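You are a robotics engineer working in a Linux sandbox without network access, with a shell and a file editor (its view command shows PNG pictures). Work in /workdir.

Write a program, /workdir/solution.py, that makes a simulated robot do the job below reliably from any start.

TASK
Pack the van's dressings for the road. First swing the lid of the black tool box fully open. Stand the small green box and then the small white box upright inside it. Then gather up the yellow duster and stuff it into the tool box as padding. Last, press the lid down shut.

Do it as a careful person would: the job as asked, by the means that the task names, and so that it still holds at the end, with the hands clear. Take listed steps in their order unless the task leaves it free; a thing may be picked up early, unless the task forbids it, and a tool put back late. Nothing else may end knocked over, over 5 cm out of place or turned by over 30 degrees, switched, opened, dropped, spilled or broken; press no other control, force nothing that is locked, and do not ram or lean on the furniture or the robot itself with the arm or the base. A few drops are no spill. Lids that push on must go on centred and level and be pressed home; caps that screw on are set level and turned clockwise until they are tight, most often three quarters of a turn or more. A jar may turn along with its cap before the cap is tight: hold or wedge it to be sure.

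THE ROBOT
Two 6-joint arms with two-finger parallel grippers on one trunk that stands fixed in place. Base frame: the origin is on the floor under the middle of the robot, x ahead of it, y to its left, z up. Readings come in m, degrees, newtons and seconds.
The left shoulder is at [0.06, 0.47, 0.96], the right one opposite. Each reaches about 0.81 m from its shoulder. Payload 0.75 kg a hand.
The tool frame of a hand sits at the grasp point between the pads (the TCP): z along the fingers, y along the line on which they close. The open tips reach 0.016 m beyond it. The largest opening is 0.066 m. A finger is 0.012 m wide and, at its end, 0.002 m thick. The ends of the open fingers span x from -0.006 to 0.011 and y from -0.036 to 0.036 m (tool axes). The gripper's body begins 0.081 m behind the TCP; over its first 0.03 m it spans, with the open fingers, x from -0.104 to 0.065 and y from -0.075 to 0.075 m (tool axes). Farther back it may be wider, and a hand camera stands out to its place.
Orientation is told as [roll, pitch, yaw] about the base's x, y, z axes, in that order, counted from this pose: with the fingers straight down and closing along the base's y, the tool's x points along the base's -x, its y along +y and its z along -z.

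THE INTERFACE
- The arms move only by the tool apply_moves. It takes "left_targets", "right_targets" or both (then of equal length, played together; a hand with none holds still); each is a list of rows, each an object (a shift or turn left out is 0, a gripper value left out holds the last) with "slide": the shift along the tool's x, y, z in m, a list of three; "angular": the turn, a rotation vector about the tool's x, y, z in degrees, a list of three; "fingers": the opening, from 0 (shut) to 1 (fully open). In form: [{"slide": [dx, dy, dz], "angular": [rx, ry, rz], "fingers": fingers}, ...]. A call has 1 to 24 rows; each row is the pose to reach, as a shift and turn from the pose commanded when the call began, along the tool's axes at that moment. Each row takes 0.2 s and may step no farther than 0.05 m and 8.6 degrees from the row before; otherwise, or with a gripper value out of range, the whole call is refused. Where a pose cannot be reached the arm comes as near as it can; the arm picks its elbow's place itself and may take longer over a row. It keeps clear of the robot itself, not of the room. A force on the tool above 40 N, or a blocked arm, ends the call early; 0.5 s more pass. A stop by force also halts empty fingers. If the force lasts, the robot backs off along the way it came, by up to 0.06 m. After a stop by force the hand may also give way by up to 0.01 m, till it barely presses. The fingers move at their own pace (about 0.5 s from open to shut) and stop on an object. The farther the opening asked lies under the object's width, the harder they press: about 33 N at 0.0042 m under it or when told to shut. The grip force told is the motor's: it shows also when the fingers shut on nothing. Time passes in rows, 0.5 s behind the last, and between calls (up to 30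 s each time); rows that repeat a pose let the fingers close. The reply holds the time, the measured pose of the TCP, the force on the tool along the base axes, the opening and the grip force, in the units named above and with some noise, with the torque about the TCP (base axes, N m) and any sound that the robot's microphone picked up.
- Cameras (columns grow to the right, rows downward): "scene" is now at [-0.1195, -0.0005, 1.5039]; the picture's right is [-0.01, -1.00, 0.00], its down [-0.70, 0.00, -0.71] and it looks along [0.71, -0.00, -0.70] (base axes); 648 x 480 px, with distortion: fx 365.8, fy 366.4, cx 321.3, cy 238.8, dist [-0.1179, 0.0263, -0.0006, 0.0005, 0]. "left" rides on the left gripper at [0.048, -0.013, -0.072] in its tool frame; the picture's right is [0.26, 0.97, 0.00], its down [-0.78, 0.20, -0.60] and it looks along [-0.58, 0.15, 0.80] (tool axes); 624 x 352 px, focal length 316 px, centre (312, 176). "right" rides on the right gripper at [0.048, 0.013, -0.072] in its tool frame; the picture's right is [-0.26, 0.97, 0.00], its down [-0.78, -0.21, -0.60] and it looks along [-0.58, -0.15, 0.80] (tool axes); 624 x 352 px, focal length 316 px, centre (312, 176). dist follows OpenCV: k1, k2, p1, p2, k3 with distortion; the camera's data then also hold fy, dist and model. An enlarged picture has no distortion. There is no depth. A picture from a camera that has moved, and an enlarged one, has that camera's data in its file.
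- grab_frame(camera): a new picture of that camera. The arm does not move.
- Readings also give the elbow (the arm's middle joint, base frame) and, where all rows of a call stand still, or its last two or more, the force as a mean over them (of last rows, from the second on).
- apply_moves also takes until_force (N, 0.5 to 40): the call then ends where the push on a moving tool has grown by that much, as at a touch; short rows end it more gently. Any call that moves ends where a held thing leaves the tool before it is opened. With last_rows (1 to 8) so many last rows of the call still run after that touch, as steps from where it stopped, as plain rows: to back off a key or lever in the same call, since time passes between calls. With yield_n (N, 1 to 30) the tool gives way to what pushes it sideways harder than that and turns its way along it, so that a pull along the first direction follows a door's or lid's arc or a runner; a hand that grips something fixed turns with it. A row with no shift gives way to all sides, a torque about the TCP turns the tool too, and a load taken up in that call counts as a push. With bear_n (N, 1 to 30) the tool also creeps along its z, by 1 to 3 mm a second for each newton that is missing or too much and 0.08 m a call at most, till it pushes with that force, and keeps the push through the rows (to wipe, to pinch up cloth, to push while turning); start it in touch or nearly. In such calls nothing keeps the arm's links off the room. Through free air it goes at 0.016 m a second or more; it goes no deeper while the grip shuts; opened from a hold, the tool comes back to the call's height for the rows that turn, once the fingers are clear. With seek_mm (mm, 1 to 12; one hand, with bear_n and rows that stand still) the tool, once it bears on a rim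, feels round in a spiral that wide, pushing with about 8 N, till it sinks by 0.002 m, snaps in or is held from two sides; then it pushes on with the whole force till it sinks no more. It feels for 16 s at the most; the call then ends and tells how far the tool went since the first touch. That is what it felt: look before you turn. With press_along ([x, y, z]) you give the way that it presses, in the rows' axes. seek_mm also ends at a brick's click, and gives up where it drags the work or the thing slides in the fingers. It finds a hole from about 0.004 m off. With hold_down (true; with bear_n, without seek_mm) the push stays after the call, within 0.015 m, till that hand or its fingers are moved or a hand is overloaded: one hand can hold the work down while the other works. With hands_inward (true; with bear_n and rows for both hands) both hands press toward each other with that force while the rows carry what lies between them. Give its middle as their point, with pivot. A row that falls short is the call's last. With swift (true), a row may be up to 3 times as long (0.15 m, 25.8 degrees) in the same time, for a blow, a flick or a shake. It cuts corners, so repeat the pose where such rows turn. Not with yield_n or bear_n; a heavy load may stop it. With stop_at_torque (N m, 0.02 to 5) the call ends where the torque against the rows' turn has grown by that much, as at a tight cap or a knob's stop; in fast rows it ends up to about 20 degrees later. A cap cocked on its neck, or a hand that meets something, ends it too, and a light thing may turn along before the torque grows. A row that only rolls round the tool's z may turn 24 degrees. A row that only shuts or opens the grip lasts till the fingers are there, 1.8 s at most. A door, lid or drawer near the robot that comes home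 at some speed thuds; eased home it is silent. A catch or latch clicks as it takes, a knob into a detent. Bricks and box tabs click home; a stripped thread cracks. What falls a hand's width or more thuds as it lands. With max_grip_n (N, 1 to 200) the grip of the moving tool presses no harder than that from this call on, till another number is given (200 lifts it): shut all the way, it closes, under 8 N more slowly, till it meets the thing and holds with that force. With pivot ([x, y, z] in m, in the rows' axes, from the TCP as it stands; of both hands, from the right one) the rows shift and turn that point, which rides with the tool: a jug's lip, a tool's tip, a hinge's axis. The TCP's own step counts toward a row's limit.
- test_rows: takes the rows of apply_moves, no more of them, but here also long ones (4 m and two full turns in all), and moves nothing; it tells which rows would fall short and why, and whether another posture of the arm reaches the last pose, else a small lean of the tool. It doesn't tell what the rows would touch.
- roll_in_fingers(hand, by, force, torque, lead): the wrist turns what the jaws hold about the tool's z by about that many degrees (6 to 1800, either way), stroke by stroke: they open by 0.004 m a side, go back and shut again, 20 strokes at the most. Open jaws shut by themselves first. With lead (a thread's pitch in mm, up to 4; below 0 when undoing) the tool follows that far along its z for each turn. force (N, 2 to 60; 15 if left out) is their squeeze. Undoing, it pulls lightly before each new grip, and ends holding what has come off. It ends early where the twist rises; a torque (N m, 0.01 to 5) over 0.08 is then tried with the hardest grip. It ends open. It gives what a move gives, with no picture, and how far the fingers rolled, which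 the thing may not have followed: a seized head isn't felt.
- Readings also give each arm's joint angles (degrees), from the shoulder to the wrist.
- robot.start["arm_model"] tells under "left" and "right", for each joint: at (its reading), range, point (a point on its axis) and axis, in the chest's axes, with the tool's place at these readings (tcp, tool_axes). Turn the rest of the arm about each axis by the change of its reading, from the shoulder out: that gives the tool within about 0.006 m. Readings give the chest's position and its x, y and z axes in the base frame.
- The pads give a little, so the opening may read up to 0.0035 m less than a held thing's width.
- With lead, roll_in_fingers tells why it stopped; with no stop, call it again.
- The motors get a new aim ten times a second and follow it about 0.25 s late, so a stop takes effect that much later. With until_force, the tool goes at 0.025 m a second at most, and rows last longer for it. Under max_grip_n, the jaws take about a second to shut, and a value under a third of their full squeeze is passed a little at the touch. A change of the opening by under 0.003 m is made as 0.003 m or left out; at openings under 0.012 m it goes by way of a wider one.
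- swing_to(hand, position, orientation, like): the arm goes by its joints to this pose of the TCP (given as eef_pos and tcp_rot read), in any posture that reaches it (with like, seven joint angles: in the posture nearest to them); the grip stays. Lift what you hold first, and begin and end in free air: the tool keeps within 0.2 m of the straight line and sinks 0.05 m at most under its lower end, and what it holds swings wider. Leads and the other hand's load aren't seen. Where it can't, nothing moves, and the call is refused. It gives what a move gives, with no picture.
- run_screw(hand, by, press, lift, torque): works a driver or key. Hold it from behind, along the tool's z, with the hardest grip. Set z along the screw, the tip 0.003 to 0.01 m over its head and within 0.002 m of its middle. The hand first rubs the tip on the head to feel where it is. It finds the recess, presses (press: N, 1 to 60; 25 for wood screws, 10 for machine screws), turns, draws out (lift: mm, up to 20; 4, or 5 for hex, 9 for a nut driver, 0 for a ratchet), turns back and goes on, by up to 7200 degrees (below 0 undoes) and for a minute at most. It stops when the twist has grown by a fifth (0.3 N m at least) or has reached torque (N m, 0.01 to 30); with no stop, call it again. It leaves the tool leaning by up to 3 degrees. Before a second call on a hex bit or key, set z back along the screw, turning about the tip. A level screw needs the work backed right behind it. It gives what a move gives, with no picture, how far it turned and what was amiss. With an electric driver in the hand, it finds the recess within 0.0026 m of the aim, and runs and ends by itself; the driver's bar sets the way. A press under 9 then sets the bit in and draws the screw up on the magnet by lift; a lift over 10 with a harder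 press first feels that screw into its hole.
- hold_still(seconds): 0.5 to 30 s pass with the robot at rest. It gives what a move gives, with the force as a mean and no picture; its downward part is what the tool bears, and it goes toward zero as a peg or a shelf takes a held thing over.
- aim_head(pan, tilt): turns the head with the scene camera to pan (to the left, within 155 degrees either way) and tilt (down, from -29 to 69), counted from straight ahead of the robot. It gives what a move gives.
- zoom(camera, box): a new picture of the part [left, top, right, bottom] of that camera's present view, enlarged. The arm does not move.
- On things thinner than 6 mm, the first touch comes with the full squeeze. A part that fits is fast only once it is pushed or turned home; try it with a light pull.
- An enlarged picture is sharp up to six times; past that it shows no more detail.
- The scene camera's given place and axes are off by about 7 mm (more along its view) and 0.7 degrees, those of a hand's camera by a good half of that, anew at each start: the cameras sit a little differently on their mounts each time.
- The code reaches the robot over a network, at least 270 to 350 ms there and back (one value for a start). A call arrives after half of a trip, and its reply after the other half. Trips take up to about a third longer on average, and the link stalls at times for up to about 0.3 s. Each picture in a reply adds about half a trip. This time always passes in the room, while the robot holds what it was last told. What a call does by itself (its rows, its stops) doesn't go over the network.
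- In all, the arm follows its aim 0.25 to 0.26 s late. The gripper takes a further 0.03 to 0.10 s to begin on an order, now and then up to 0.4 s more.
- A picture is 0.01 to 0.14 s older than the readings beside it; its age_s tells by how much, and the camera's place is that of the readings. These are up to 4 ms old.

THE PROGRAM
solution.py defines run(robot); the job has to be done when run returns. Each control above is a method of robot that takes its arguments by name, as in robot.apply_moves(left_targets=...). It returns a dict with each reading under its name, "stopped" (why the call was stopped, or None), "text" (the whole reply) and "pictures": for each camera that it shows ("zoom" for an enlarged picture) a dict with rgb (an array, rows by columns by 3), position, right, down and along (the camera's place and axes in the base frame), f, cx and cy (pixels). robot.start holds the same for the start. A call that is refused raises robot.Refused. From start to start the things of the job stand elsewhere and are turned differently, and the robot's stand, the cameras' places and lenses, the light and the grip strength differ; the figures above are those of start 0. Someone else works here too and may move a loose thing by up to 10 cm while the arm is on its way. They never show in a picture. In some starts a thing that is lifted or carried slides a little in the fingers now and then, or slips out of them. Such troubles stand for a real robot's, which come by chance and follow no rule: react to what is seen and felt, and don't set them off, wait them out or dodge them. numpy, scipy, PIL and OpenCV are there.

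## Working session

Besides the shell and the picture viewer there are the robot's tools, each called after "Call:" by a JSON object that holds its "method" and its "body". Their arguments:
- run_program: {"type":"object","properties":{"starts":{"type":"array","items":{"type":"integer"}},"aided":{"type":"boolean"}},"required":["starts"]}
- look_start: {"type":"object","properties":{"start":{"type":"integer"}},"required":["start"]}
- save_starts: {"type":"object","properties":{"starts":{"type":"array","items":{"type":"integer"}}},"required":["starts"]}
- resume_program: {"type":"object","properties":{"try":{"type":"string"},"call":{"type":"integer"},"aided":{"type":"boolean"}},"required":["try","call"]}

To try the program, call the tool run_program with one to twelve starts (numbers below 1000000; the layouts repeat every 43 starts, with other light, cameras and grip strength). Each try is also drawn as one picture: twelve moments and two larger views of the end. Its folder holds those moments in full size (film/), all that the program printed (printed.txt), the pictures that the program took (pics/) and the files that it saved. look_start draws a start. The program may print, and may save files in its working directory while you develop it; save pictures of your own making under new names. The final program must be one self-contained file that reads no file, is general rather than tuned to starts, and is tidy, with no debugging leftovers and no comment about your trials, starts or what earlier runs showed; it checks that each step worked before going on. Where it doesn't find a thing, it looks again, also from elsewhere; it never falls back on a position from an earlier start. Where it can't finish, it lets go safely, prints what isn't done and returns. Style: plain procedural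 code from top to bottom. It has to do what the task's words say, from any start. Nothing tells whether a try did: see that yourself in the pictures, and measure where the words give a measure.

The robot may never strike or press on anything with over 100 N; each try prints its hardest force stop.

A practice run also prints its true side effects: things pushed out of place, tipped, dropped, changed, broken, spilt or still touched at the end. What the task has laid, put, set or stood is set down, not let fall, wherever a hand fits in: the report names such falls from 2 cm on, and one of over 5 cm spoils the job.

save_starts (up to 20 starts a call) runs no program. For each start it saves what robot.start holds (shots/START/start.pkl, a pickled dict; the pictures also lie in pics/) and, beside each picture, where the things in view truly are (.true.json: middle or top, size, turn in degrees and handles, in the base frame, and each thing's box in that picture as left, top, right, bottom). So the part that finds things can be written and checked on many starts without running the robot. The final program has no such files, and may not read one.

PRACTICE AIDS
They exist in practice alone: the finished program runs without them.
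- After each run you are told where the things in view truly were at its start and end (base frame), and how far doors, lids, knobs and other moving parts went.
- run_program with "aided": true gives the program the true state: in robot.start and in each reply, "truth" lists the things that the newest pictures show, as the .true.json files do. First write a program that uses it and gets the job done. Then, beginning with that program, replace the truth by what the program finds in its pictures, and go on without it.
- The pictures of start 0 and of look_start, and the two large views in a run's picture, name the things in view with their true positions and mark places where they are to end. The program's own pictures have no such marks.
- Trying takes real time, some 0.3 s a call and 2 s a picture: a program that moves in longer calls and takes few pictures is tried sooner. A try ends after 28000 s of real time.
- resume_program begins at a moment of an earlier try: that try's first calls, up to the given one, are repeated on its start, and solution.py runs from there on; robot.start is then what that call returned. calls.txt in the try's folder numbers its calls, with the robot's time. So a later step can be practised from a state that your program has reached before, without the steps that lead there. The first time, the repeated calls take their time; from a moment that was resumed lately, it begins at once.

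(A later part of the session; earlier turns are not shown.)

View /workdir/pics/s1.png

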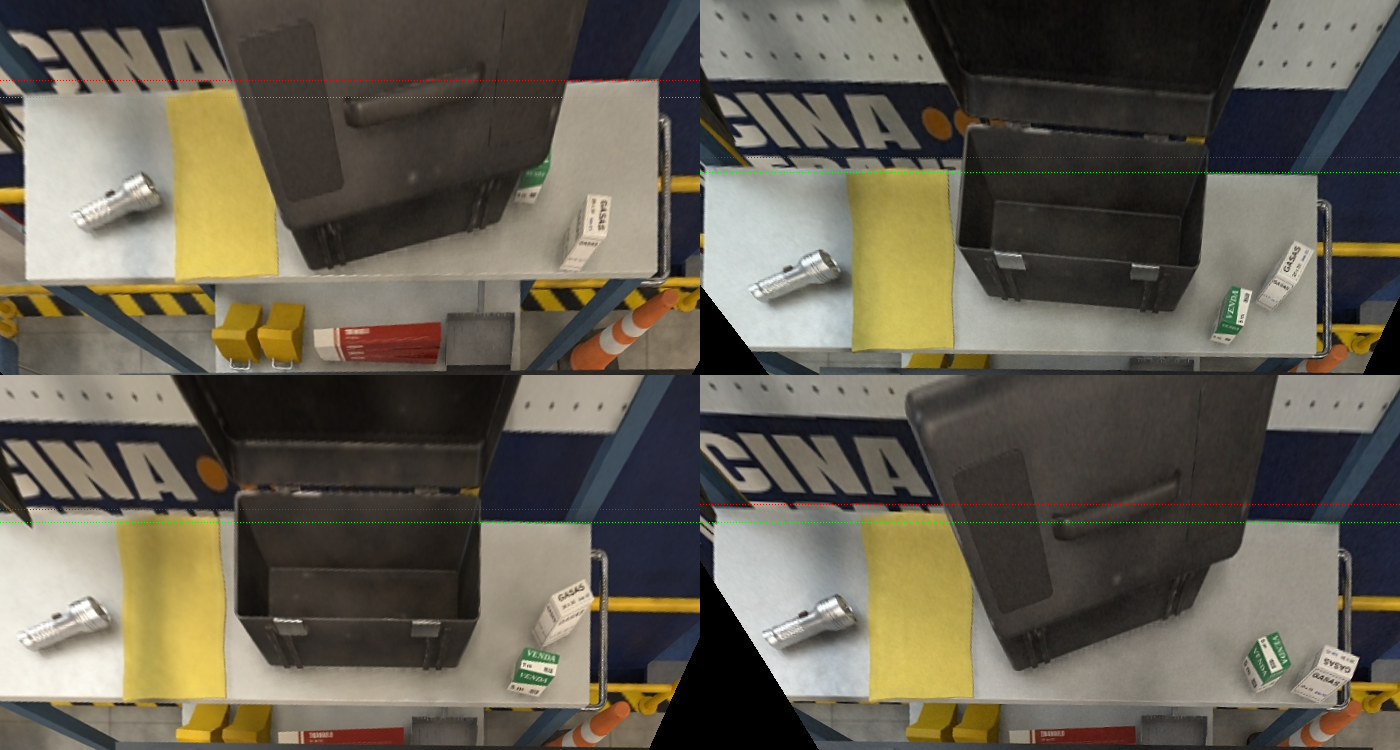

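```bash
cd /workdir; wc -l src/*; cat src/a_head.py src/b_geom.py
```

```text
   48 src/a_head.py
  214 src/b_geom.py
   72 src/c_path.py
  128 src/d_move.py
  253 src/e_plan.py
  337 src/f_see.py
  236 src/g_steps.py
 1288 total
"""Pack the van's dressings: open the tool box, stand two cartons in it, add the duster, shut it.

Lengths are in metres and angles in radians. A pose is a pair (position, axes) in the base frame.
The tool box's own frame has x along its length and y towards its hinge. A point of the lid is
given as (along the hinge, out from the hinge, up from the lid's rim).
"""
import functools
import itertools

import cv2
import numpy as np
from scipy import ndimage
from scipy.spatial.transform import Rotation

rad = np.radians
UP = np.array([0.0, 0.0, 1.0])
FINGERS_DOWN = np.diag([-1.0, 1.0, -1.0])

TABLE_Z = 0.88
TABLE_DEPTH = 0.365
BOX_HALF = np.array([0.197, 0.1])
BOX_HEIGHT = 0.123
BOX_FLOOR = 0.004
HINGE = np.array([0.0, 0.106, 0.124])
LID_REACH = 0.207
LID_DEPTH = 0.05
LID_OPEN = rad(105)
LID_POISED = rad(67)
CARTONS = {"green": np.array([0.066, 0.04, 0.065]), "white": np.array([0.066, 0.04, 0.08])}

SHOULDER = {"left": np.array([0.06, 0.47, 0.96]), "right": np.array([0.06, -0.47, 0.96])}
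UPPER_ARM = np.array([0.06, 0.0, 0.3])
FOREARM = 0.3
HAND = 0.2
TIP = 0.016
WIDEST = 0.066
DECK_Z = 0.833
DECK_MIDDLE = np.array([-0.0315, 0.0, DECK_Z - 0.001])
DECK_HALF = np.array([0.2095, 0.602, 0.001])
MOUNT_ERROR = np.array([0.007, 0.007, 0.007, 0.012, 0.012, 0.012])
HOME = rad([0, -19.3, 91, 0, 109, 0])
LOOK = (0.02, 0, -0.065)
JOINT_LOW = rad([-110, -60, 24, -150, 14, -166])
JOINT_HIGH = rad([110, 62, 152, 150, 118, 166])


class Failed(Exception):
    """A step that cannot be finished."""


# ---------------------------------------------------------------- geometry

def turn(axis, angle):
    """Rotation matrices about x (0), y (1) or z (2), for one angle or an array of them."""
    angle = np.asarray(angle, float)
    i, j = (axis + 1) % 3, (axis + 2) % 3
    m = np.zeros(angle.shape + (3, 3))
    m[..., axis, axis] = 1
    m[..., i, i] = m[..., j, j] = np.cos(angle)
    m[..., j, i] = np.sin(angle)
    m[..., i, j] = -np.sin(angle)
    return m


def apply(axes, vectors):
    return (axes @ np.asarray(vectors, float)[..., None])[..., 0]


def grid(*values):
    """All combinations of the values, one flat array for each argument."""
    return [v.ravel() for v in np.meshgrid(*values, indexing="ij")]


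def tool_axes(heading, tilt, roll=0.0):
    """Fingers tilted from straight down towards a heading, then rolled about their own line."""
    return turn(2, heading) @ turn(1, -np.asarray(tilt)) @ FINGERS_DOWN @ turn(2, roll)


def ground(x):
    """The height of what a thing at this x stands on: the robot's deck or the table."""
    return np.where(x < DECK_MIDDLE[0] + DECK_HALF[0], DECK_Z, TABLE_Z)


def box_pose(box):
    return np.array([box[0], box[1], TABLE_Z]), turn(2, box[2])


def box_point(box, points):
    origin, axes = box_pose(box)
    return origin + apply(axes, points)


def in_box_frame(box, points):
    origin, axes = box_pose(box)
    return (points - origin) @ axes


def lid_pose(box, angle):
    """The hinge's middle and the lid's axes; the second axis runs from the hinge to the front."""
    return box_point(box, HINGE), turn(2, box[2]) @ turn(0, -np.asarray(angle)) @ turn(2, np.pi)


def lid_point(box, angle, points):
    origin, axes = lid_pose(box, angle)
    return origin + apply(axes, points)


# ---------------------------------------------------------------- the arms

def link_poses(side, q):
    """Poses of upper arm, forearm, lower forearm, wrist and tool for rows of joint angles."""
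    upper = turn(2, q[..., 0]) @ turn(1, q[..., 1])
    fore = upper @ turn(1, q[..., 2] - np.pi / 2)
    lower = fore @ turn(0, q[..., 3])
    wrist = lower @ turn(1, q[..., 4])
    tool = wrist @ turn(0, q[..., 5]) @ turn(1, np.pi / 2)
    elbow = SHOULDER[side] + upper @ UPPER_ARM
    centre = elbow + FOREARM * fore[..., 0]
    shoulder = np.broadcast_to(SHOULDER[side], elbow.shape)
    return [(shoulder, upper), (elbow, fore), (centre, lower), (centre, wrist),
            (centre + HAND * tool[..., 2], tool)]


def tool_pose(side, q):
    return link_poses(side, np.asarray(q))[-1]


def joints_for(side, position, axes):
    """Elbow-up joint angles for tool poses; out of reach, the elbow comes out beyond its limit."""
    arm = position - HAND * axes[..., 2] - SHOULDER[side]
    out, up = np.hypot(arm[..., 0], arm[..., 1]), arm[..., 2]
    length = np.linalg.norm(UPPER_ARM)
    span = np.minimum(np.hypot(out, up), length + FOREARM)
    rise = np.arctan2(up, out) + np.arccos(
        np.clip((length ** 2 + span ** 2 - FOREARM ** 2) / (2 * length * span), -1, 1))
    slope = np.arctan2(up - length * np.sin(rise), out - length * np.cos(rise))
    waist = np.arctan2(arm[..., 1], arm[..., 0])
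    shoulder = np.arctan2(UPPER_ARM[2], UPPER_ARM[0]) - rise
    m = np.swapaxes(turn(2, waist) @ turn(1, -slope), -1, -2) @ axes @ turn(1, -np.pi / 2)
    return np.stack([waist, shoulder, np.pi / 2 - shoulder - slope,
                     np.arctan2(m[..., 1, 0], -m[..., 2, 0]), np.arccos(np.clip(m[..., 0, 0], -1, 1)),
                     np.arctan2(m[..., 0, 1], m[..., 0, 2])], -1)


def within_limits(q):
    bracket_on_forearm = (np.abs(q[..., 5]) > rad(105)) & (q[..., 4] > rad(100))
    return np.all((q > JOINT_LOW) & (q < JOINT_HIGH), -1) & ~bracket_on_forearm


def finger_balls(opening):
    """Balls (x, y, z, radius) in the tool frame that cover both fingers."""
    slices = [(0.002, 0.001, 0.012, 0.004), (0.005, 0.003, 0.002, 0.005), (0.008, 0.006, -0.011, 0.007),
              (0.011, 0.011, -0.026, 0.009), (0.015, 0.019, -0.046, 0.012), (0.012, 0.02, -0.067, 0.012)]
    return np.array([(0.001 + a * x, b * (opening / 2 + y), z, r)
                     for x, y, z, r in slices for a in (-1, 1) for b in (-1, 1)])


LINK_BALLS = [
    np.array([(0, 0, z, 0.026) for z in (0.14, 0.18, 0.22)]
             + [(x, y, 0.29, 0.034) for x in (0.0, 0.045) for y in (-0.022, 0.022)]),
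    np.array([(x, y, 0, 0.029) for x in (0.02, 0.055) for y in (-0.022, 0.022)]
             + [(x, 0, 0, 0.024) for x in (0.09, 0.115, 0.14, 0.165, 0.19)]),
    np.array([(x, y, 0, 0.026) for x in (-0.078, -0.052, -0.026, 0.0) for y in (-0.016, 0.016)]),
    np.array([(x, y, 0, 0.024) for x in (0.025, 0.05) for y in (-0.014, 0.014)]),
    np.array([(x * (0.021 - 0.18 * abs(y)), y, -0.092, 0.013)
              for x in (-1, 1) for y in (-0.064, -0.043, -0.021, 0.0, 0.021, 0.043, 0.064)]
             + [(0.054, -0.014, -0.08, 0.014), (0.054, 0.014, -0.08, 0.014), (-0.012, 0, -0.12, 0.028),
                (-0.058, 0, -0.132, 0.016), (-0.092, 0, -0.122, 0.03)])]


def arm_balls(side, q, opening, load=None):
    """Centres and radii of the balls that cover the arm, then the fingers, then any load."""
    poses = link_poses(side, q)
    parts = list(zip(poses, LINK_BALLS))
    if opening is not None:
        parts.append((poses[-1], finger_balls(opening)))
    if load is not None:
        parts.append(((poses[-1][0], np.eye(3)) if load["hangs"] else poses[-1], load["balls"]))
    centres = [p[..., None, :] + balls[:, :3] @ np.swapaxes(axes, -1, -2) for (p, axes), balls in parts]
    return np.concatenate(centres, -2), np.concatenate([balls[:, 3] for _, balls in parts])


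# ---------------------------------------------------------------- obstacles

def block(pose, low, high):
    """A cuboid as (centre, axes, half size), from two opposite corners in a frame."""
    low, high = np.array(low, float), np.array(high, float)
    return pose[0] + pose[1] @ (low + high) / 2, pose[1], np.abs(high - low) / 2


def room_blocks(world):
    """The table, the pegboard with what hangs on it, and the robot's own trunk."""
    base = (np.zeros(3), np.eye(3))
    back = world["back"]
    return [block(base, (back - TABLE_DEPTH, -2, 0), (2, 2, TABLE_Z)),
            block(base, (back - 0.022, -2, TABLE_Z + 0.21), (2, 2, 3)),
            block(base, (back - 0.04, -2, TABLE_Z + 0.4), (2, 2, 3)),
            block(base, (back + 0.01, -2, 0), (2, 2, 3)),
            block(base, (-1, -0.15, 0), (-0.03, 0.15, 3))]


def tub_blocks(box):
    pose = box_pose(box)
    x, y = BOX_HALF
    return ([block(pose, (s * (x - 0.008), -y, 0), (s * x, y, BOX_HEIGHT)) for s in (-1, 1)]
            + [block(pose, (-x, s * (y - 0.008), 0), (x, s * (y + 0.003), BOX_HEIGHT)) for s in (-1, 1)])


def lid_blocks(box, angle, hollow=False):
    """The lid's shell (or just its top and front), its carrying handle and its two latch plates."""
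    pose = lid_pose(box, angle)
    x = BOX_HALF[0]
    shell = [(0.003, LID_DEPTH - 0.005), (LID_REACH - 0.006, 0)] if hollow else [(0.003, 0)]
    return ([block(pose, (-x, y, z), (x, LID_REACH, LID_DEPTH)) for y, z in shell]
            + [block(pose, (-0.07, 0.095, LID_DEPTH), (0.07, 0.117, LID_DEPTH + 0.033))]
            + [block(pose, (s * 0.09, LID_REACH, -0.013), (s * 0.135, LID_REACH + 0.005, 0.025)) for s in (-1, 1)])


def carton_block(carton):
    return carton["centre"], carton["axes"], carton["size"] / 2


def carton_balls(size):
    """Balls that fill a carton, about its middle."""
    return np.array([(*(np.array(corner) * (size / 2 - 0.009)), 0.011)
                     for corner in itertools.product((-1, 0, 1), (-1, 1), (-1, 0, 1))])


def obstacles(world, without=()):
    blocks = room_blocks(world)
    if "tub" not in without:
        blocks += tub_blocks(world["box"])
    if "lid" not in without:
        blocks += lid_blocks(world["box"], world["lid"])
    return blocks + [carton_block(c) for name, c in world["cartons"].items() if name not in without]


def distance_to(blocks, centres, radii):
    """The least gap between any ball and any block, for each row of balls."""
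    centres = centres.astype(np.float32)
    gaps = np.full(centres.shape[:-1], 9, np.float32)
    for middle, axes, half in blocks:
        d = np.abs((centres - np.float32(middle)) @ np.float32(axes)) - np.float32(half)
        deepest = np.maximum(np.maximum(d[..., 0], d[..., 1]), d[..., 2])
        np.maximum(d, 0, out=d)
        np.minimum(gaps, np.sqrt(np.einsum("...i,...i", d, d)) + np.minimum(deepest, 0), out=gaps)
    return (gaps - radii).min(-1)


def clearance(side, q, blocks, opening, load=None):
    """Free room round the arm for rows of joint angles; -1 where the joints are out of range."""
    q = np.atleast_2d(q)
    room = np.full(len(q), -1.0)
    good = np.flatnonzero(within_limits(q))
    for i in range(0, len(good), 500):
        rows = good[i:i + 500]
        centres, radii = arm_balls(side, q[rows], opening, load)
        hand = slice(len(LINK_BALLS[0]) + len(LINK_BALLS[1]), None)
        own_base = np.linalg.norm(centres[:, hand] - SHOULDER[side], axis=-1) - radii[hand] - 0.1
        room[rows] = np.min([distance_to(blocks, centres, radii), own_base.min(-1),
                             (centres[..., 2] - radii).min(-1) - DECK_Z], 0)
    return room
```

```bash
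cd /workdir; cat src/c_path.py src/d_move.py
```

```text
# ---------------------------------------------------------------- paths

LEVER = np.array([0.5, 0.5, 0.35, 0.15, 0.2, 0.15])


def stride(a, b):
    """About how far the hand travels between two sets of joint angles."""
    return np.linalg.norm((a - b) * LEVER, axis=-1)


def between(a, b, step):
    return np.linspace(a, b, int(np.ceil(stride(a, b) / step)) + 1)[1:]


def grow_trees(start, goal, free, rng, tries):
    """Join two postures by growing a random tree from each; None if they do not meet."""
    trees = [[[start]], [[goal]]]
    for i in range(tries):
        target = start + rng.uniform() * (goal - start) + rng.normal(size=6) * rad([18, 22, 22, 35, 28, 35])
        target = np.clip(target, JOINT_LOW + 0.02, JOINT_HIGH - 0.02)
        ends = {}
        for k in (i % 2, 1 - i % 2):
            branch = trees[k][np.argmin(stride(np.array([b[-1] for b in trees[k]]), target))]
            steps = between(branch[-1], target, 0.012)
            passed = int(np.cumprod(free(steps)).sum())
            if passed == 0:
                break
            trees[k] += [branch + [steps[n]] for n in range(passed - 1, -1, -6)]
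            ends[k] = branch + [steps[passed - 1]]
            target = steps[passed - 1]
            if len(ends) == 2 and passed == len(steps):
                return ends[0] + ends[1][-2::-1]
    return None


def shorten(path, free, rng):
    for _ in range(40):
        dense = np.vstack([path[:1]] + [between(a, b, 0.02) for a, b in zip(path, path[1:])])
        i, j = np.sort(rng.choice(len(dense), 2, replace=False))
        if free(between(dense[i], dense[j], 0.012)).all():
            path = list(dense[:i + 1]) + list(dense[j:])
    return path


def plan_path(start, goal, room, least=0.005):
    """Postures from start to goal with as wide a berth as can be found, or None."""
    rng = np.random.default_rng(0)
    at_start, at_goal = room(np.array([start, goal])) - 0.003
    for margin in (0.04, 0.028, 0.019, 0.012, 0.005):
        if margin < least:
            break

        def free(q):
            need = np.minimum(at_start + 0.15 * stride(q, start), at_goal + 0.15 * stride(q, goal))
            return room(q) >= np.minimum(need, margin)

        if stride(start, goal) < 0.005 or free(between(start, goal, 0.012)).all():
            return [start, goal]
        path = grow_trees(start, goal, free, rng, 250)
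        if path is not None:
            return shorten(path, free, rng)
    return None


def straight(side, a, b, step=0.008):
    """Postures that carry the tool along a straight line from pose a to pose b."""
    spin = Rotation.from_matrix(a[1].T @ b[1]).as_rotvec()
    count = int(np.ceil(max(np.linalg.norm(b[0] - a[0]) / step, np.linalg.norm(spin) / rad(3), 1)))
    t = np.linspace(0, 1, count + 1)[:, None]
    return joints_for(side, a[0] + t * (b[0] - a[0]), a[1] @ Rotation.from_rotvec(t * spin).as_matrix())


# ---------------------------------------------------------------- moving

def call(job, control, **arguments):
    reply = getattr(job["robot"], control)(**arguments)
    job["clicked"] |= "click" in reply["text"]
    if "t" in reply:
        job["reply"] = reply
    return reply


def reading_signs(side):
    return np.array([1, 1, 1, 1, 1, 1] if side == "right" else [-1, 1, 1, -1, 1, -1])


def joints_now(job, side):
    return rad(np.delete(job["reply"][side + "_joint angles"], 2)) * reading_signs(side)


def pose_now(job, side):
    return tool_pose(side, joints_now(job, side))


def grip_width(job, side):
    return job["reply"][side + "_grip_width"]


def lead(side, q, slack):
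    """How far a command has to run ahead of each joint, against friction and the arm's weight."""
    reach = np.linalg.norm((tool_pose(side, q)[0] - SHOULDER[side])[:2])
    return rad(slack * [0.2, 0.4 + reach, 0.55, 0.1, 0.3, 0.1] - [0, 2.5 * reach, 0, 0, 0, 0])


def take_over(job, side):
    """Command the posture that the arm is in, so that later rows count from a known pose."""
    arm = job[side]
    q = joints_now(job, side)
    arm.update(q=q, slack=np.zeros(6), trim=np.zeros(6), sent=q + lead(side, q, np.zeros(6)))
    position, axes = tool_pose(side, arm["sent"])
    try:
        call(job, "swing_to", hand=side, position=position.tolist(),
             orientation=Rotation.from_matrix(axes @ FINGERS_DOWN).as_euler("xyz", degrees=True).tolist(),
             like=list(job["reply"][side + "_joint angles"]))
    except job["robot"].Refused:
        arm["sent"] = q


def rows_to(job, side, commands):
    origin, axes = tool_pose(side, job[side]["sent"])
    positions, turns = tool_pose(side, commands)
    spins = Rotation.from_matrix(axes.T @ turns).as_rotvec(degrees=True)
    return [{"slide": slide.tolist(), "angular": spin.tolist(), "fingers": job[side]["opening"] / WIDEST}
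            for slide, spin in zip((positions - origin) @ axes, spins)]


def send(job, side, commands, **options):
    """Play joint commands as rows. False if the arm was stopped or fell short."""
    arm = job[side]
    rows = []
    for command in commands:
        last = rows[-1] if rows else arm["sent"]
        (p0, a0), (p1, a1) = tool_pose(side, last), tool_pose(side, command)
        parts = max(np.linalg.norm(p1 - p0) / 0.045, Rotation.from_matrix(a0.T @ a1).magnitude() / rad(7.8), 1)
        rows += list(np.linspace(last, command, int(np.ceil(parts)) + 1)[1:])
    for i in range(0, len(rows), 24):
        batch = np.array(rows[i:i + 24])
        reply = call(job, "apply_moves", **{side + "_targets": rows_to(job, side, batch)}, **options)
        arm["sent"] = batch[-1]
        if reply["stopped"] or "out of reach" in reply["text"]:
            take_over(job, side)
            return False
    return True


def follow(job, side, path, pace=0.03, **options):
    """Move through the postures, about `pace` for each row."""
    arm = job[side]
    path = np.vstack([arm["q"], path])
    along = np.concatenate([[0], np.cumsum(stride(path[1:], path[:-1]))])
    marks = np.linspace(0, along[-1], int(along[-1] / pace) + 2)[1:]
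    commands = []
    for q in np.stack([np.interp(marks, along, joint) for joint in path.T], -1):
        arm["slack"] = np.clip(arm["slack"] + (q - arm["q"]) / rad(0.4), -1, 1)
        arm["trim"] = arm["trim"] * np.exp(-stride(q, arm["q"]) / 0.2)
        arm["q"] = q
        commands.append(q + lead(side, q, arm["slack"]) + arm["trim"])
    return send(job, side, commands + commands[-1:], **options)


def settle(job, side, within=0.003):
    """Take out what is left between the wanted and the measured posture."""
    arm = job[side]
    for _ in range(3):
        if np.linalg.norm(pose_now(job, side)[0] - tool_pose(side, arm["q"])[0]) < within:
            break
        miss = arm["q"] - joints_now(job, side)
        way = np.sign(miss) * (np.abs(miss) * LEVER > 0.0012)
        arm["trim"] = arm["trim"] + np.clip(miss, -0.02, 0.02) * (way * arm["slack"] > 0.9)
        arm["slack"] = np.where(way != 0, way, arm["slack"])
        if not send(job, side, [arm["q"] + lead(side, arm["q"], arm["slack"]) + arm["trim"]] * 2):
            return False
    return True


def slide_through(job, side, poses, pace=0.025, **options):
    """Carry the tool from pose to pose on straight lines, without a halt."""
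    poses = [tool_pose(side, job[side]["q"])] + list(poses)
    path = np.vstack([straight(side, a, b) for a, b in zip(poses, poses[1:])])
    usable = np.all((path > JOINT_LOW - rad(6)) & (path < JOINT_HIGH + rad(4)), -1)
    usable[1:] &= stride(path[1:], path[:-1]) < 0.1
    count = int(np.cumprod(usable).sum())
    return count > 1 and follow(job, side, path[1:count], pace, **options) and count == len(path)


def set_fingers(job, side, opening, **options):
    job[side]["opening"] = opening
    return send(job, side, [job[side]["sent"]] * 2, **options)


def travel(job, side, goal, blocks=None, load=None, pace=0.045):
    """Go to a posture by a way that clears everything."""
    blocks = obstacles(job) if blocks is None else blocks
    opening = grip_width(job, side)
    path = plan_path(job[side]["q"], goal, lambda q: clearance(side, q, blocks, opening, load))
    if path is None:
        raise Failed(f"the {side} arm has no clear way")
    return follow(job, side, np.array(path), pace)
```

```bash
cd /workdir; cat src/e_plan.py
```

```text
# ---------------------------------------------------------------- choosing poses

HEADINGS = rad(np.arange(-180, 180, 15))
ROLLS = rad([0, 90, 180, 270])
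RELEASE = 0.056


def shifted(pose, shift=(0, 0, 0), own=(0, 0, 0)):
    """A pose moved along the base's axes and along its own."""
    return pose[0] + shift + apply(pose[1], own), pose[1]


def reachable(side, stages):
    """Postures for stages of (poses, obstacles, opening), and which candidates the arm can follow."""
    postures = np.array([joints_for(side, *poses) for poses, _, _ in stages])
    return postures, within_limits(postures).all(0) & (np.abs(np.diff(postures, axis=0)) < rad(45)).all((0, 2))


def room_along(side, stages, postures):
    room = np.ones(postures.shape[1])
    for q, (_, blocks, opening) in zip(postures, stages):
        alive = room > -0.02
        room[alive] = np.minimum(room[alive], clearance(side, q[alive], blocks, opening))
    return room


def worth(room, ample):
    return np.minimum(room, ample) + np.minimum(room - 0.012, 0)


def choose(job, stages, poses, cost, ample, sides=("left", "right")):
    """The arm and the series of poses with the most room (up to ample) for the least cost."""
    best = {"score": -1.0, "room": -1.0}
    for side in sides:
        postures, usable = reachable(side, stages)
        total = cost + 0.0005 * np.abs(postures[0] - HOME)[:, 3:].sum(-1)
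        total += job["variety"] * job["random"].random(len(total))
        order = np.flatnonzero(usable)[np.argsort(total[usable])]
        for rows in np.split(order, range(400, len(order), 400)):
            if len(rows) == 0 or ample - total[rows[0]] <= best["score"]:
                break
            room = room_along(side, stages, postures[:, rows])
            score = worth(room, ample) - total[rows]
            if score.max() > best["score"]:
                k = rows[np.argmax(score)]
                best = {"side": side, "score": score.max(), "room": room[np.argmax(score)], "index": k,
                        "poses": [(p[k], axes[k]) for p, axes in poses]}
    return best


def against_lid(box, angle, spots, axes, opens, gap=0.0):
    """Tool poses in which the shut fingers lie against the lid, from inside or from outside."""
    origin, frame = lid_pose(box, angle)
    balls = finger_balls(0.0)
    tcp = spots - TIP * (frame.T @ axes)[..., 2]
    x, y, z = np.moveaxis(tcp[:, None] + balls[:, :3] @ np.swapaxes(frame.T @ axes, -1, -2), -1, 0)
    radius = balls[:, 3]
    inset = np.minimum(BOX_HALF[0] - np.abs(x), LID_REACH - y)
    if opens:
        face = np.where((inset > radius + 0.008) & (gap == 0), LID_DEPTH - 0.005, -gap)
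        shift = np.where(inset > -radius / 2, face - radius - z, np.inf).min(-1)
    else:
        shift = np.where(inset > -radius / 2, LID_DEPTH + gap + radius - z, -np.inf).max(-1)
    return origin + apply(frame, tcp + shift[:, None] * UP), axes


def plan_lid_push(job, angles):
    """Shut fingers that push the lid through these angles."""
    opens = angles[-1] > angles[0]
    x, y, gap, heading, tilt, roll = grid([-0.17, -0.12, 0.12, 0.17], [0.14, 0.18], [0.02, 0.035], HEADINGS,
                                          rad(np.arange(0, 106, 15)), ROLLS)
    spots, axes = np.stack([x, y, 0 * x], -1), tool_axes(heading, tilt, roll)
    poses = [against_lid(job["box"], angles[0], spots, axes, opens, gap[:, None])]
    stages = [(poses[0], obstacles(job), 0.0)]
    for angle in angles:
        poses.append(against_lid(job["box"], angle, spots, axes, opens))
        stages += [(poses[-1], obstacles({**job, "lid": angle}), None), (poses[-1], obstacles(job, ["lid"]), 0.0)]
    facing = np.abs(axes[..., 2] @ lid_pose(job["box"], np.mean(angles))[1][:, 2])
    return choose(job, stages, poses, 0.004 * (1 - facing) + 0.05 * (0.18 - y), 0.03)


def plan_lid_pinch(job, angles):
    """A light pinch on the lid's side wall, which draws it through these angles and slips out."""
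    end, y, skew, first, last, roll = grid([-1, 1], [0.135, 0.15, 0.165], rad([-20, -10, 0, 10, 20]),
                                           rad(np.arange(40, 91, 10)), rad([60, 70, 80, 90]), [0, np.pi])
    spots = np.stack([end * (BOX_HALF[0] - 0.002), y, 0.008 + 0 * y], -1)
    heading = job["box"][2] + np.pi / 2 + skew
    poses = [(lid_point(job["box"], angle, spots), tool_axes(heading, first + t * (last - first), roll))
             for angle, t in zip(angles, np.linspace(0, 1, len(angles)))]
    poses = [shifted(poses[0], own=(0, 0, -0.07))] + poses + [shifted(poses[-1], own=(0, 0, -0.11))]
    stages = [(poses[0], obstacles(job), RELEASE)]
    for angle, pose in zip(angles, poses[1:]):
        stages += [(pose, obstacles({**job, "lid": angle}), None),
                   (pose, obstacles(job, ["lid"]) + lid_blocks(job["box"], angle, hollow=True), 0.004)]
    stages.append((poses[-1], obstacles({**job, "lid": angles[-1]}), RELEASE))
    cost = 0.01 * np.abs(skew) + 0.15 * (0.165 - y) + 0.003 * np.abs(last - first) + 0.004 * (np.pi / 2 - last)
    return choose(job, stages, poses, cost, 0.015)


def plan_lid_press(job):
    """Shut fingertips, as upright as may be, on the front of the lowered lid."""
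    x, heading, tilt, roll = grid(np.linspace(-0.15, 0.15, 7), HEADINGS, rad(np.arange(0, 61, 7.5)), ROLLS)
    touch = shifted((lid_point(job["box"], job["lid"], np.stack([x, 0.172 + 0 * x, LID_DEPTH + 0 * x], -1)),
                     tool_axes(heading, tilt, roll)), own=(0, 0, -TIP))
    poses = [shifted(touch, 0.035 * UP), touch]
    stages = [(poses[0], obstacles(job), 0.0), (shifted(touch, -0.02 * UP), obstacles(job), None)]
    return choose(job, stages, poses, 0.015 * tilt + 0.02 * np.abs(x), ample=0.015)


def plan_box_drag(job, distance):
    """Shut fingertips inside the wall that faces the robot, which draw the box that far nearer."""
    heading, tilt, roll = grid(HEADINGS, rad(np.arange(0, 46, 7.5)), ROLLS)
    towards = -box_pose(job["box"])[1][0, :2]
    reach = np.min((BOX_HALF - 0.012) / np.maximum(np.abs(towards), 1e-6))
    tips = np.tile(box_point(job["box"], [*(towards * reach), BOX_HEIGHT - 0.025]), (len(tilt), 1))
    touch = shifted((tips, tool_axes(heading, tilt, roll)), own=(0, 0, -TIP))
    poses = [shifted(touch, (0.035, 0, 0.05)), shifted(touch, (0.035, 0, 0)), shifted(touch, (-distance, 0, 0))]
    stages = [(poses[0], obstacles(job), 0.0), (poses[1], obstacles(job), 0.0), (touch, obstacles(job), None),
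              (poses[2], obstacles(job, ["tub"]), 0.0)]
    return choose(job, stages, poses, 0.01 * np.abs(touch[1][:, 0, 2]) + 0.003 * tilt, ample=0.015)


def carton_grips():
    """Ways to hold a carton, as poses from the middle of its top, and what each costs."""
    tilt, roll, along, depth = grid(rad(np.arange(-60, 61, 15)), [0, np.pi], [-0.017, 0, 0.017], [0.005, 0.016])
    cost = 0.15 * np.abs(along) + 0.4 * (0.016 - depth) + 0.003 * tilt ** 2
    return np.stack([along, 0 * along, -depth], -1), tool_axes(0 * tilt, tilt, roll), cost


def grip_poses(tops, frames, points, axes):
    return tops + apply(frames, points), frames @ axes


def carton_top(carton):
    return carton["centre"] + carton["axes"][:, 2] * carton["size"][2] / 2


def rate_picks(job, side, name):
    """For each grip: the best score for picking the carton up with it, and how to go about it."""
    carton = job["cartons"][name]
    points, axes, grip_cost = carton_grips()
    grip, lean, twist = grid(np.arange(len(points)), rad([0, -8, 8, -16, 16]), rad([0, -10, 10, -20, 20]))
    slanted = turn(2, twist) @ turn(0, lean) @ axes[grip]
    pose = grip_poses(carton_top(carton), carton["axes"], points[grip], slanted)
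    openings = np.array([WIDEST, RELEASE])
    rooms = np.full((len(grip), 2), -1.0)
    for k, opening in enumerate(openings):
        stages = [(p, obstacles(job, [name]), opening)
                  for p in (shifted(pose, own=LOOK), pose, shifted(pose, 0.04 * UP))]
        postures, usable = reachable(side, stages)
        rooms[usable, k] = room_along(side, stages, postures[:, usable])
    cost = (grip_cost[grip] + 0.02 * np.abs(lean) + 0.012 * np.abs(twist))[:, None] + 0.5 * (WIDEST - openings)
    score = (worth(rooms, 0.02) - cost).reshape(len(points), -1)
    best = np.argmax(score, 1) + np.arange(len(points)) * score.shape[1]
    return [{"side": side, "score": score.flat[k], "room": rooms.flat[k], "opening": openings[k % 2],
             "point": points[grip[k // 2]], "axes": slanted[k // 2], "held": axes[grip[k // 2]]} for k in best]


def box_spots(job, name):
    """Places for a carton on the box's floor, towards the chosen end: tops, frames and costs."""
    x, y, yaw = grid(np.linspace(-0.063, 0.147, 11), np.linspace(-0.051, 0.051, 7), HEADINGS)
    tops = box_point(job["box"], np.stack([job["end"] * x, y, 0 * x + BOX_FLOOR + CARTONS[name][2]], -1))
    frames = turn(2, job["box"][2] + yaw)
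    balls = carton_balls(CARTONS[name])
    centres = (tops - UP * (CARTONS[name][2] / 2 - 0.03))[:, None] + balls[:, :3] @ np.swapaxes(frames, -1, -2)
    gap = distance_to(obstacles(job, [name]), centres, balls[:, 3])
    cost = 0.07 * (0.147 - x) + 0.6 * np.maximum(0.02 - gap, 0)
    return tops[gap > 0.008], frames[gap > 0.008], cost[gap > 0.008]


def deck_spots(name, side, grip):
    """Places on the robot's own deck from which this arm can take a carton with this grip."""
    y, yaw = grid([-0.1, 0.0, 0.1], HEADINGS)
    tops, frames = np.stack([0.07 + 0 * y, y, 0 * y + DECK_Z + CARTONS[name][2]], -1), turn(2, yaw)
    pose = grip_poses(tops, frames, grip["point"], grip["held"])
    stages = [(shifted(pose, own=LOOK), [], WIDEST), (pose, [], WIDEST), (shifted(pose, 0.04 * UP), [], WIDEST)]
    postures, usable = reachable(side, stages)
    cost = 0.03 * ~usable + 0.002 * np.abs(postures[1] - HOME)[:, 3:].sum(-1)
    return tops, frames, cost - cost.min()


def plan_placing(job, side, name, spots, picks):
    """The best of these picks together with a spot to stand the carton on."""
    tops, frames, cost = spots
    pick, spot = grid(np.arange(len(picks)), np.arange(len(tops)))
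    points, axes, scores = (np.array([p[key] for p in picks])[pick] for key in ("point", "held", "score"))
    pose = grip_poses(tops[spot], frames[spot], points, axes)
    poses = [shifted(pose, h * UP) for h in (0.1, 0.05, 0)]
    plan = choose(job, [(p, obstacles(job, [name]), RELEASE) for p in poses], poses, cost[spot] - scores, 0.02, [side])
    if "index" in plan:
        k = plan["index"]
        plan.update(pick=picks[pick[k]], carton={"centre": tops[spot[k]] - UP * CARTONS[name][2] / 2,
                                                 "axes": frames[spot[k]], "size": CARTONS[name]})
    return plan


def plan_transfer(job, name):
    """How to get a carton into the box: straight, or by way of the deck for a new grip."""
    spots = box_spots(job, name)
    free = [{"score": -cost, "point": point, "held": axes} for point, axes, cost in zip(*carton_grips())]
    final = max((plan_placing(job, side, name, spots, free) for side in SHOULDER), key=lambda p: p["score"])
    plans = []
    for side in SHOULDER:
        picks = [pick for pick in rate_picks(job, side, name) if pick["room"] > 0]
        if not picks or "pick" not in final:
            continue
        plan = plan_placing(job, side, name, spots, picks)
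        plans.append({**plan, "ends": plan.get("carton")})
        if job["cartons"][name]["centre"][2] > TABLE_Z:
            plan = plan_placing(job, side, name, deck_spots(name, final["side"], final["pick"]), picks)
            plans.append({**plan, "ends": final["carton"], "score": plan["score"] + final["score"] - 0.028})
    return max(plans, key=lambda plan: plan["score"], default={"score": -1.0, "room": -1.0})


def plan_duster_lift(job, side, point):
    """An upright pinch near a point of the duster, and a lift till the cloth hangs free."""
    dx, dy, yaw, tilt = grid([-0.02, 0, 0.02], [-0.02, 0, 0.02, 0.04], HEADINGS, rad([0, 15, 30, 45]))
    waist = np.arctan2(*(point - SHOULDER[side])[1::-1])
    tips = point + np.stack([dx, dy, 0 * dx], -1)
    poses = [(tips + (TIP + h) * UP, tool_axes(waist + 0 * yaw, t * tilt, yaw))
             for h, t in ((0.06, 0), (0, 0), (0.1, 0.2), (0.18, 0.6), (0.26, 1))]
    stages = [(pose, obstacles(job), opening) for pose, opening in zip(poses, (WIDEST, None, 0.0, 0.0, 0.0))]
    cost = 0.2 * np.hypot(dx, dy) + 0.004 * np.abs(np.sin(yaw)) + 0.002 * tilt
    return choose(job, stages, poses, cost, 0.02, [side])


def plan_duster_drop(job, side):
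    """A way straight down into the free part of the box, deep enough to draw the cloth in."""
    x, low, heading, more, last, roll = grid(np.linspace(-0.1, 0.1, 6), [0.05, 0.08, 0.11], HEADINGS,
                                             rad([0, 20, 40, 60]), rad([0, 15, 30, 45, 60]), ROLLS)
    foot = box_point(job["box"], np.stack([x, 0 * x, 0 * x], -1))
    poses = [(foot + (low + t * (0.35 - low))[:, None] * UP, tool_axes(heading, last + t * t * more, roll))
             for t in (1, 0.75, 0.5, 0.25, 0)]
    stages = [(pose, obstacles(job), 0.0) for pose in poses[:3]] + [(pose, obstacles(job), 0.04) for pose in poses[3:]]
    crowding = sum(np.maximum(0.13 - np.linalg.norm((foot - c["centre"])[:, :2], axis=-1), 0)
                   for c in job["cartons"].values())
    return choose(job, stages, poses, 0.15 * crowding + 0.15 * low + 0.002 * more, 0.02, [side])


def choose_end(job):
    """The end of the open box at which the cartons best stand, with the duster beside them."""
    scores = {}
    for end in (-1, 1):
        world = {**job, "end": end, "cartons": dict(job["cartons"])}
        scores[end] = 0
        for name in job["cartons"]:
            plan = plan_transfer(world, name)
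            scores[end] += plan["score"]
            world["cartons"][name] = plan.get("ends") or world["cartons"][name]
        scores[end] += 0.5 * max(plan_duster_drop(world, "left")["score"], -0.02)
    return max(scores, key=scores.get)
```

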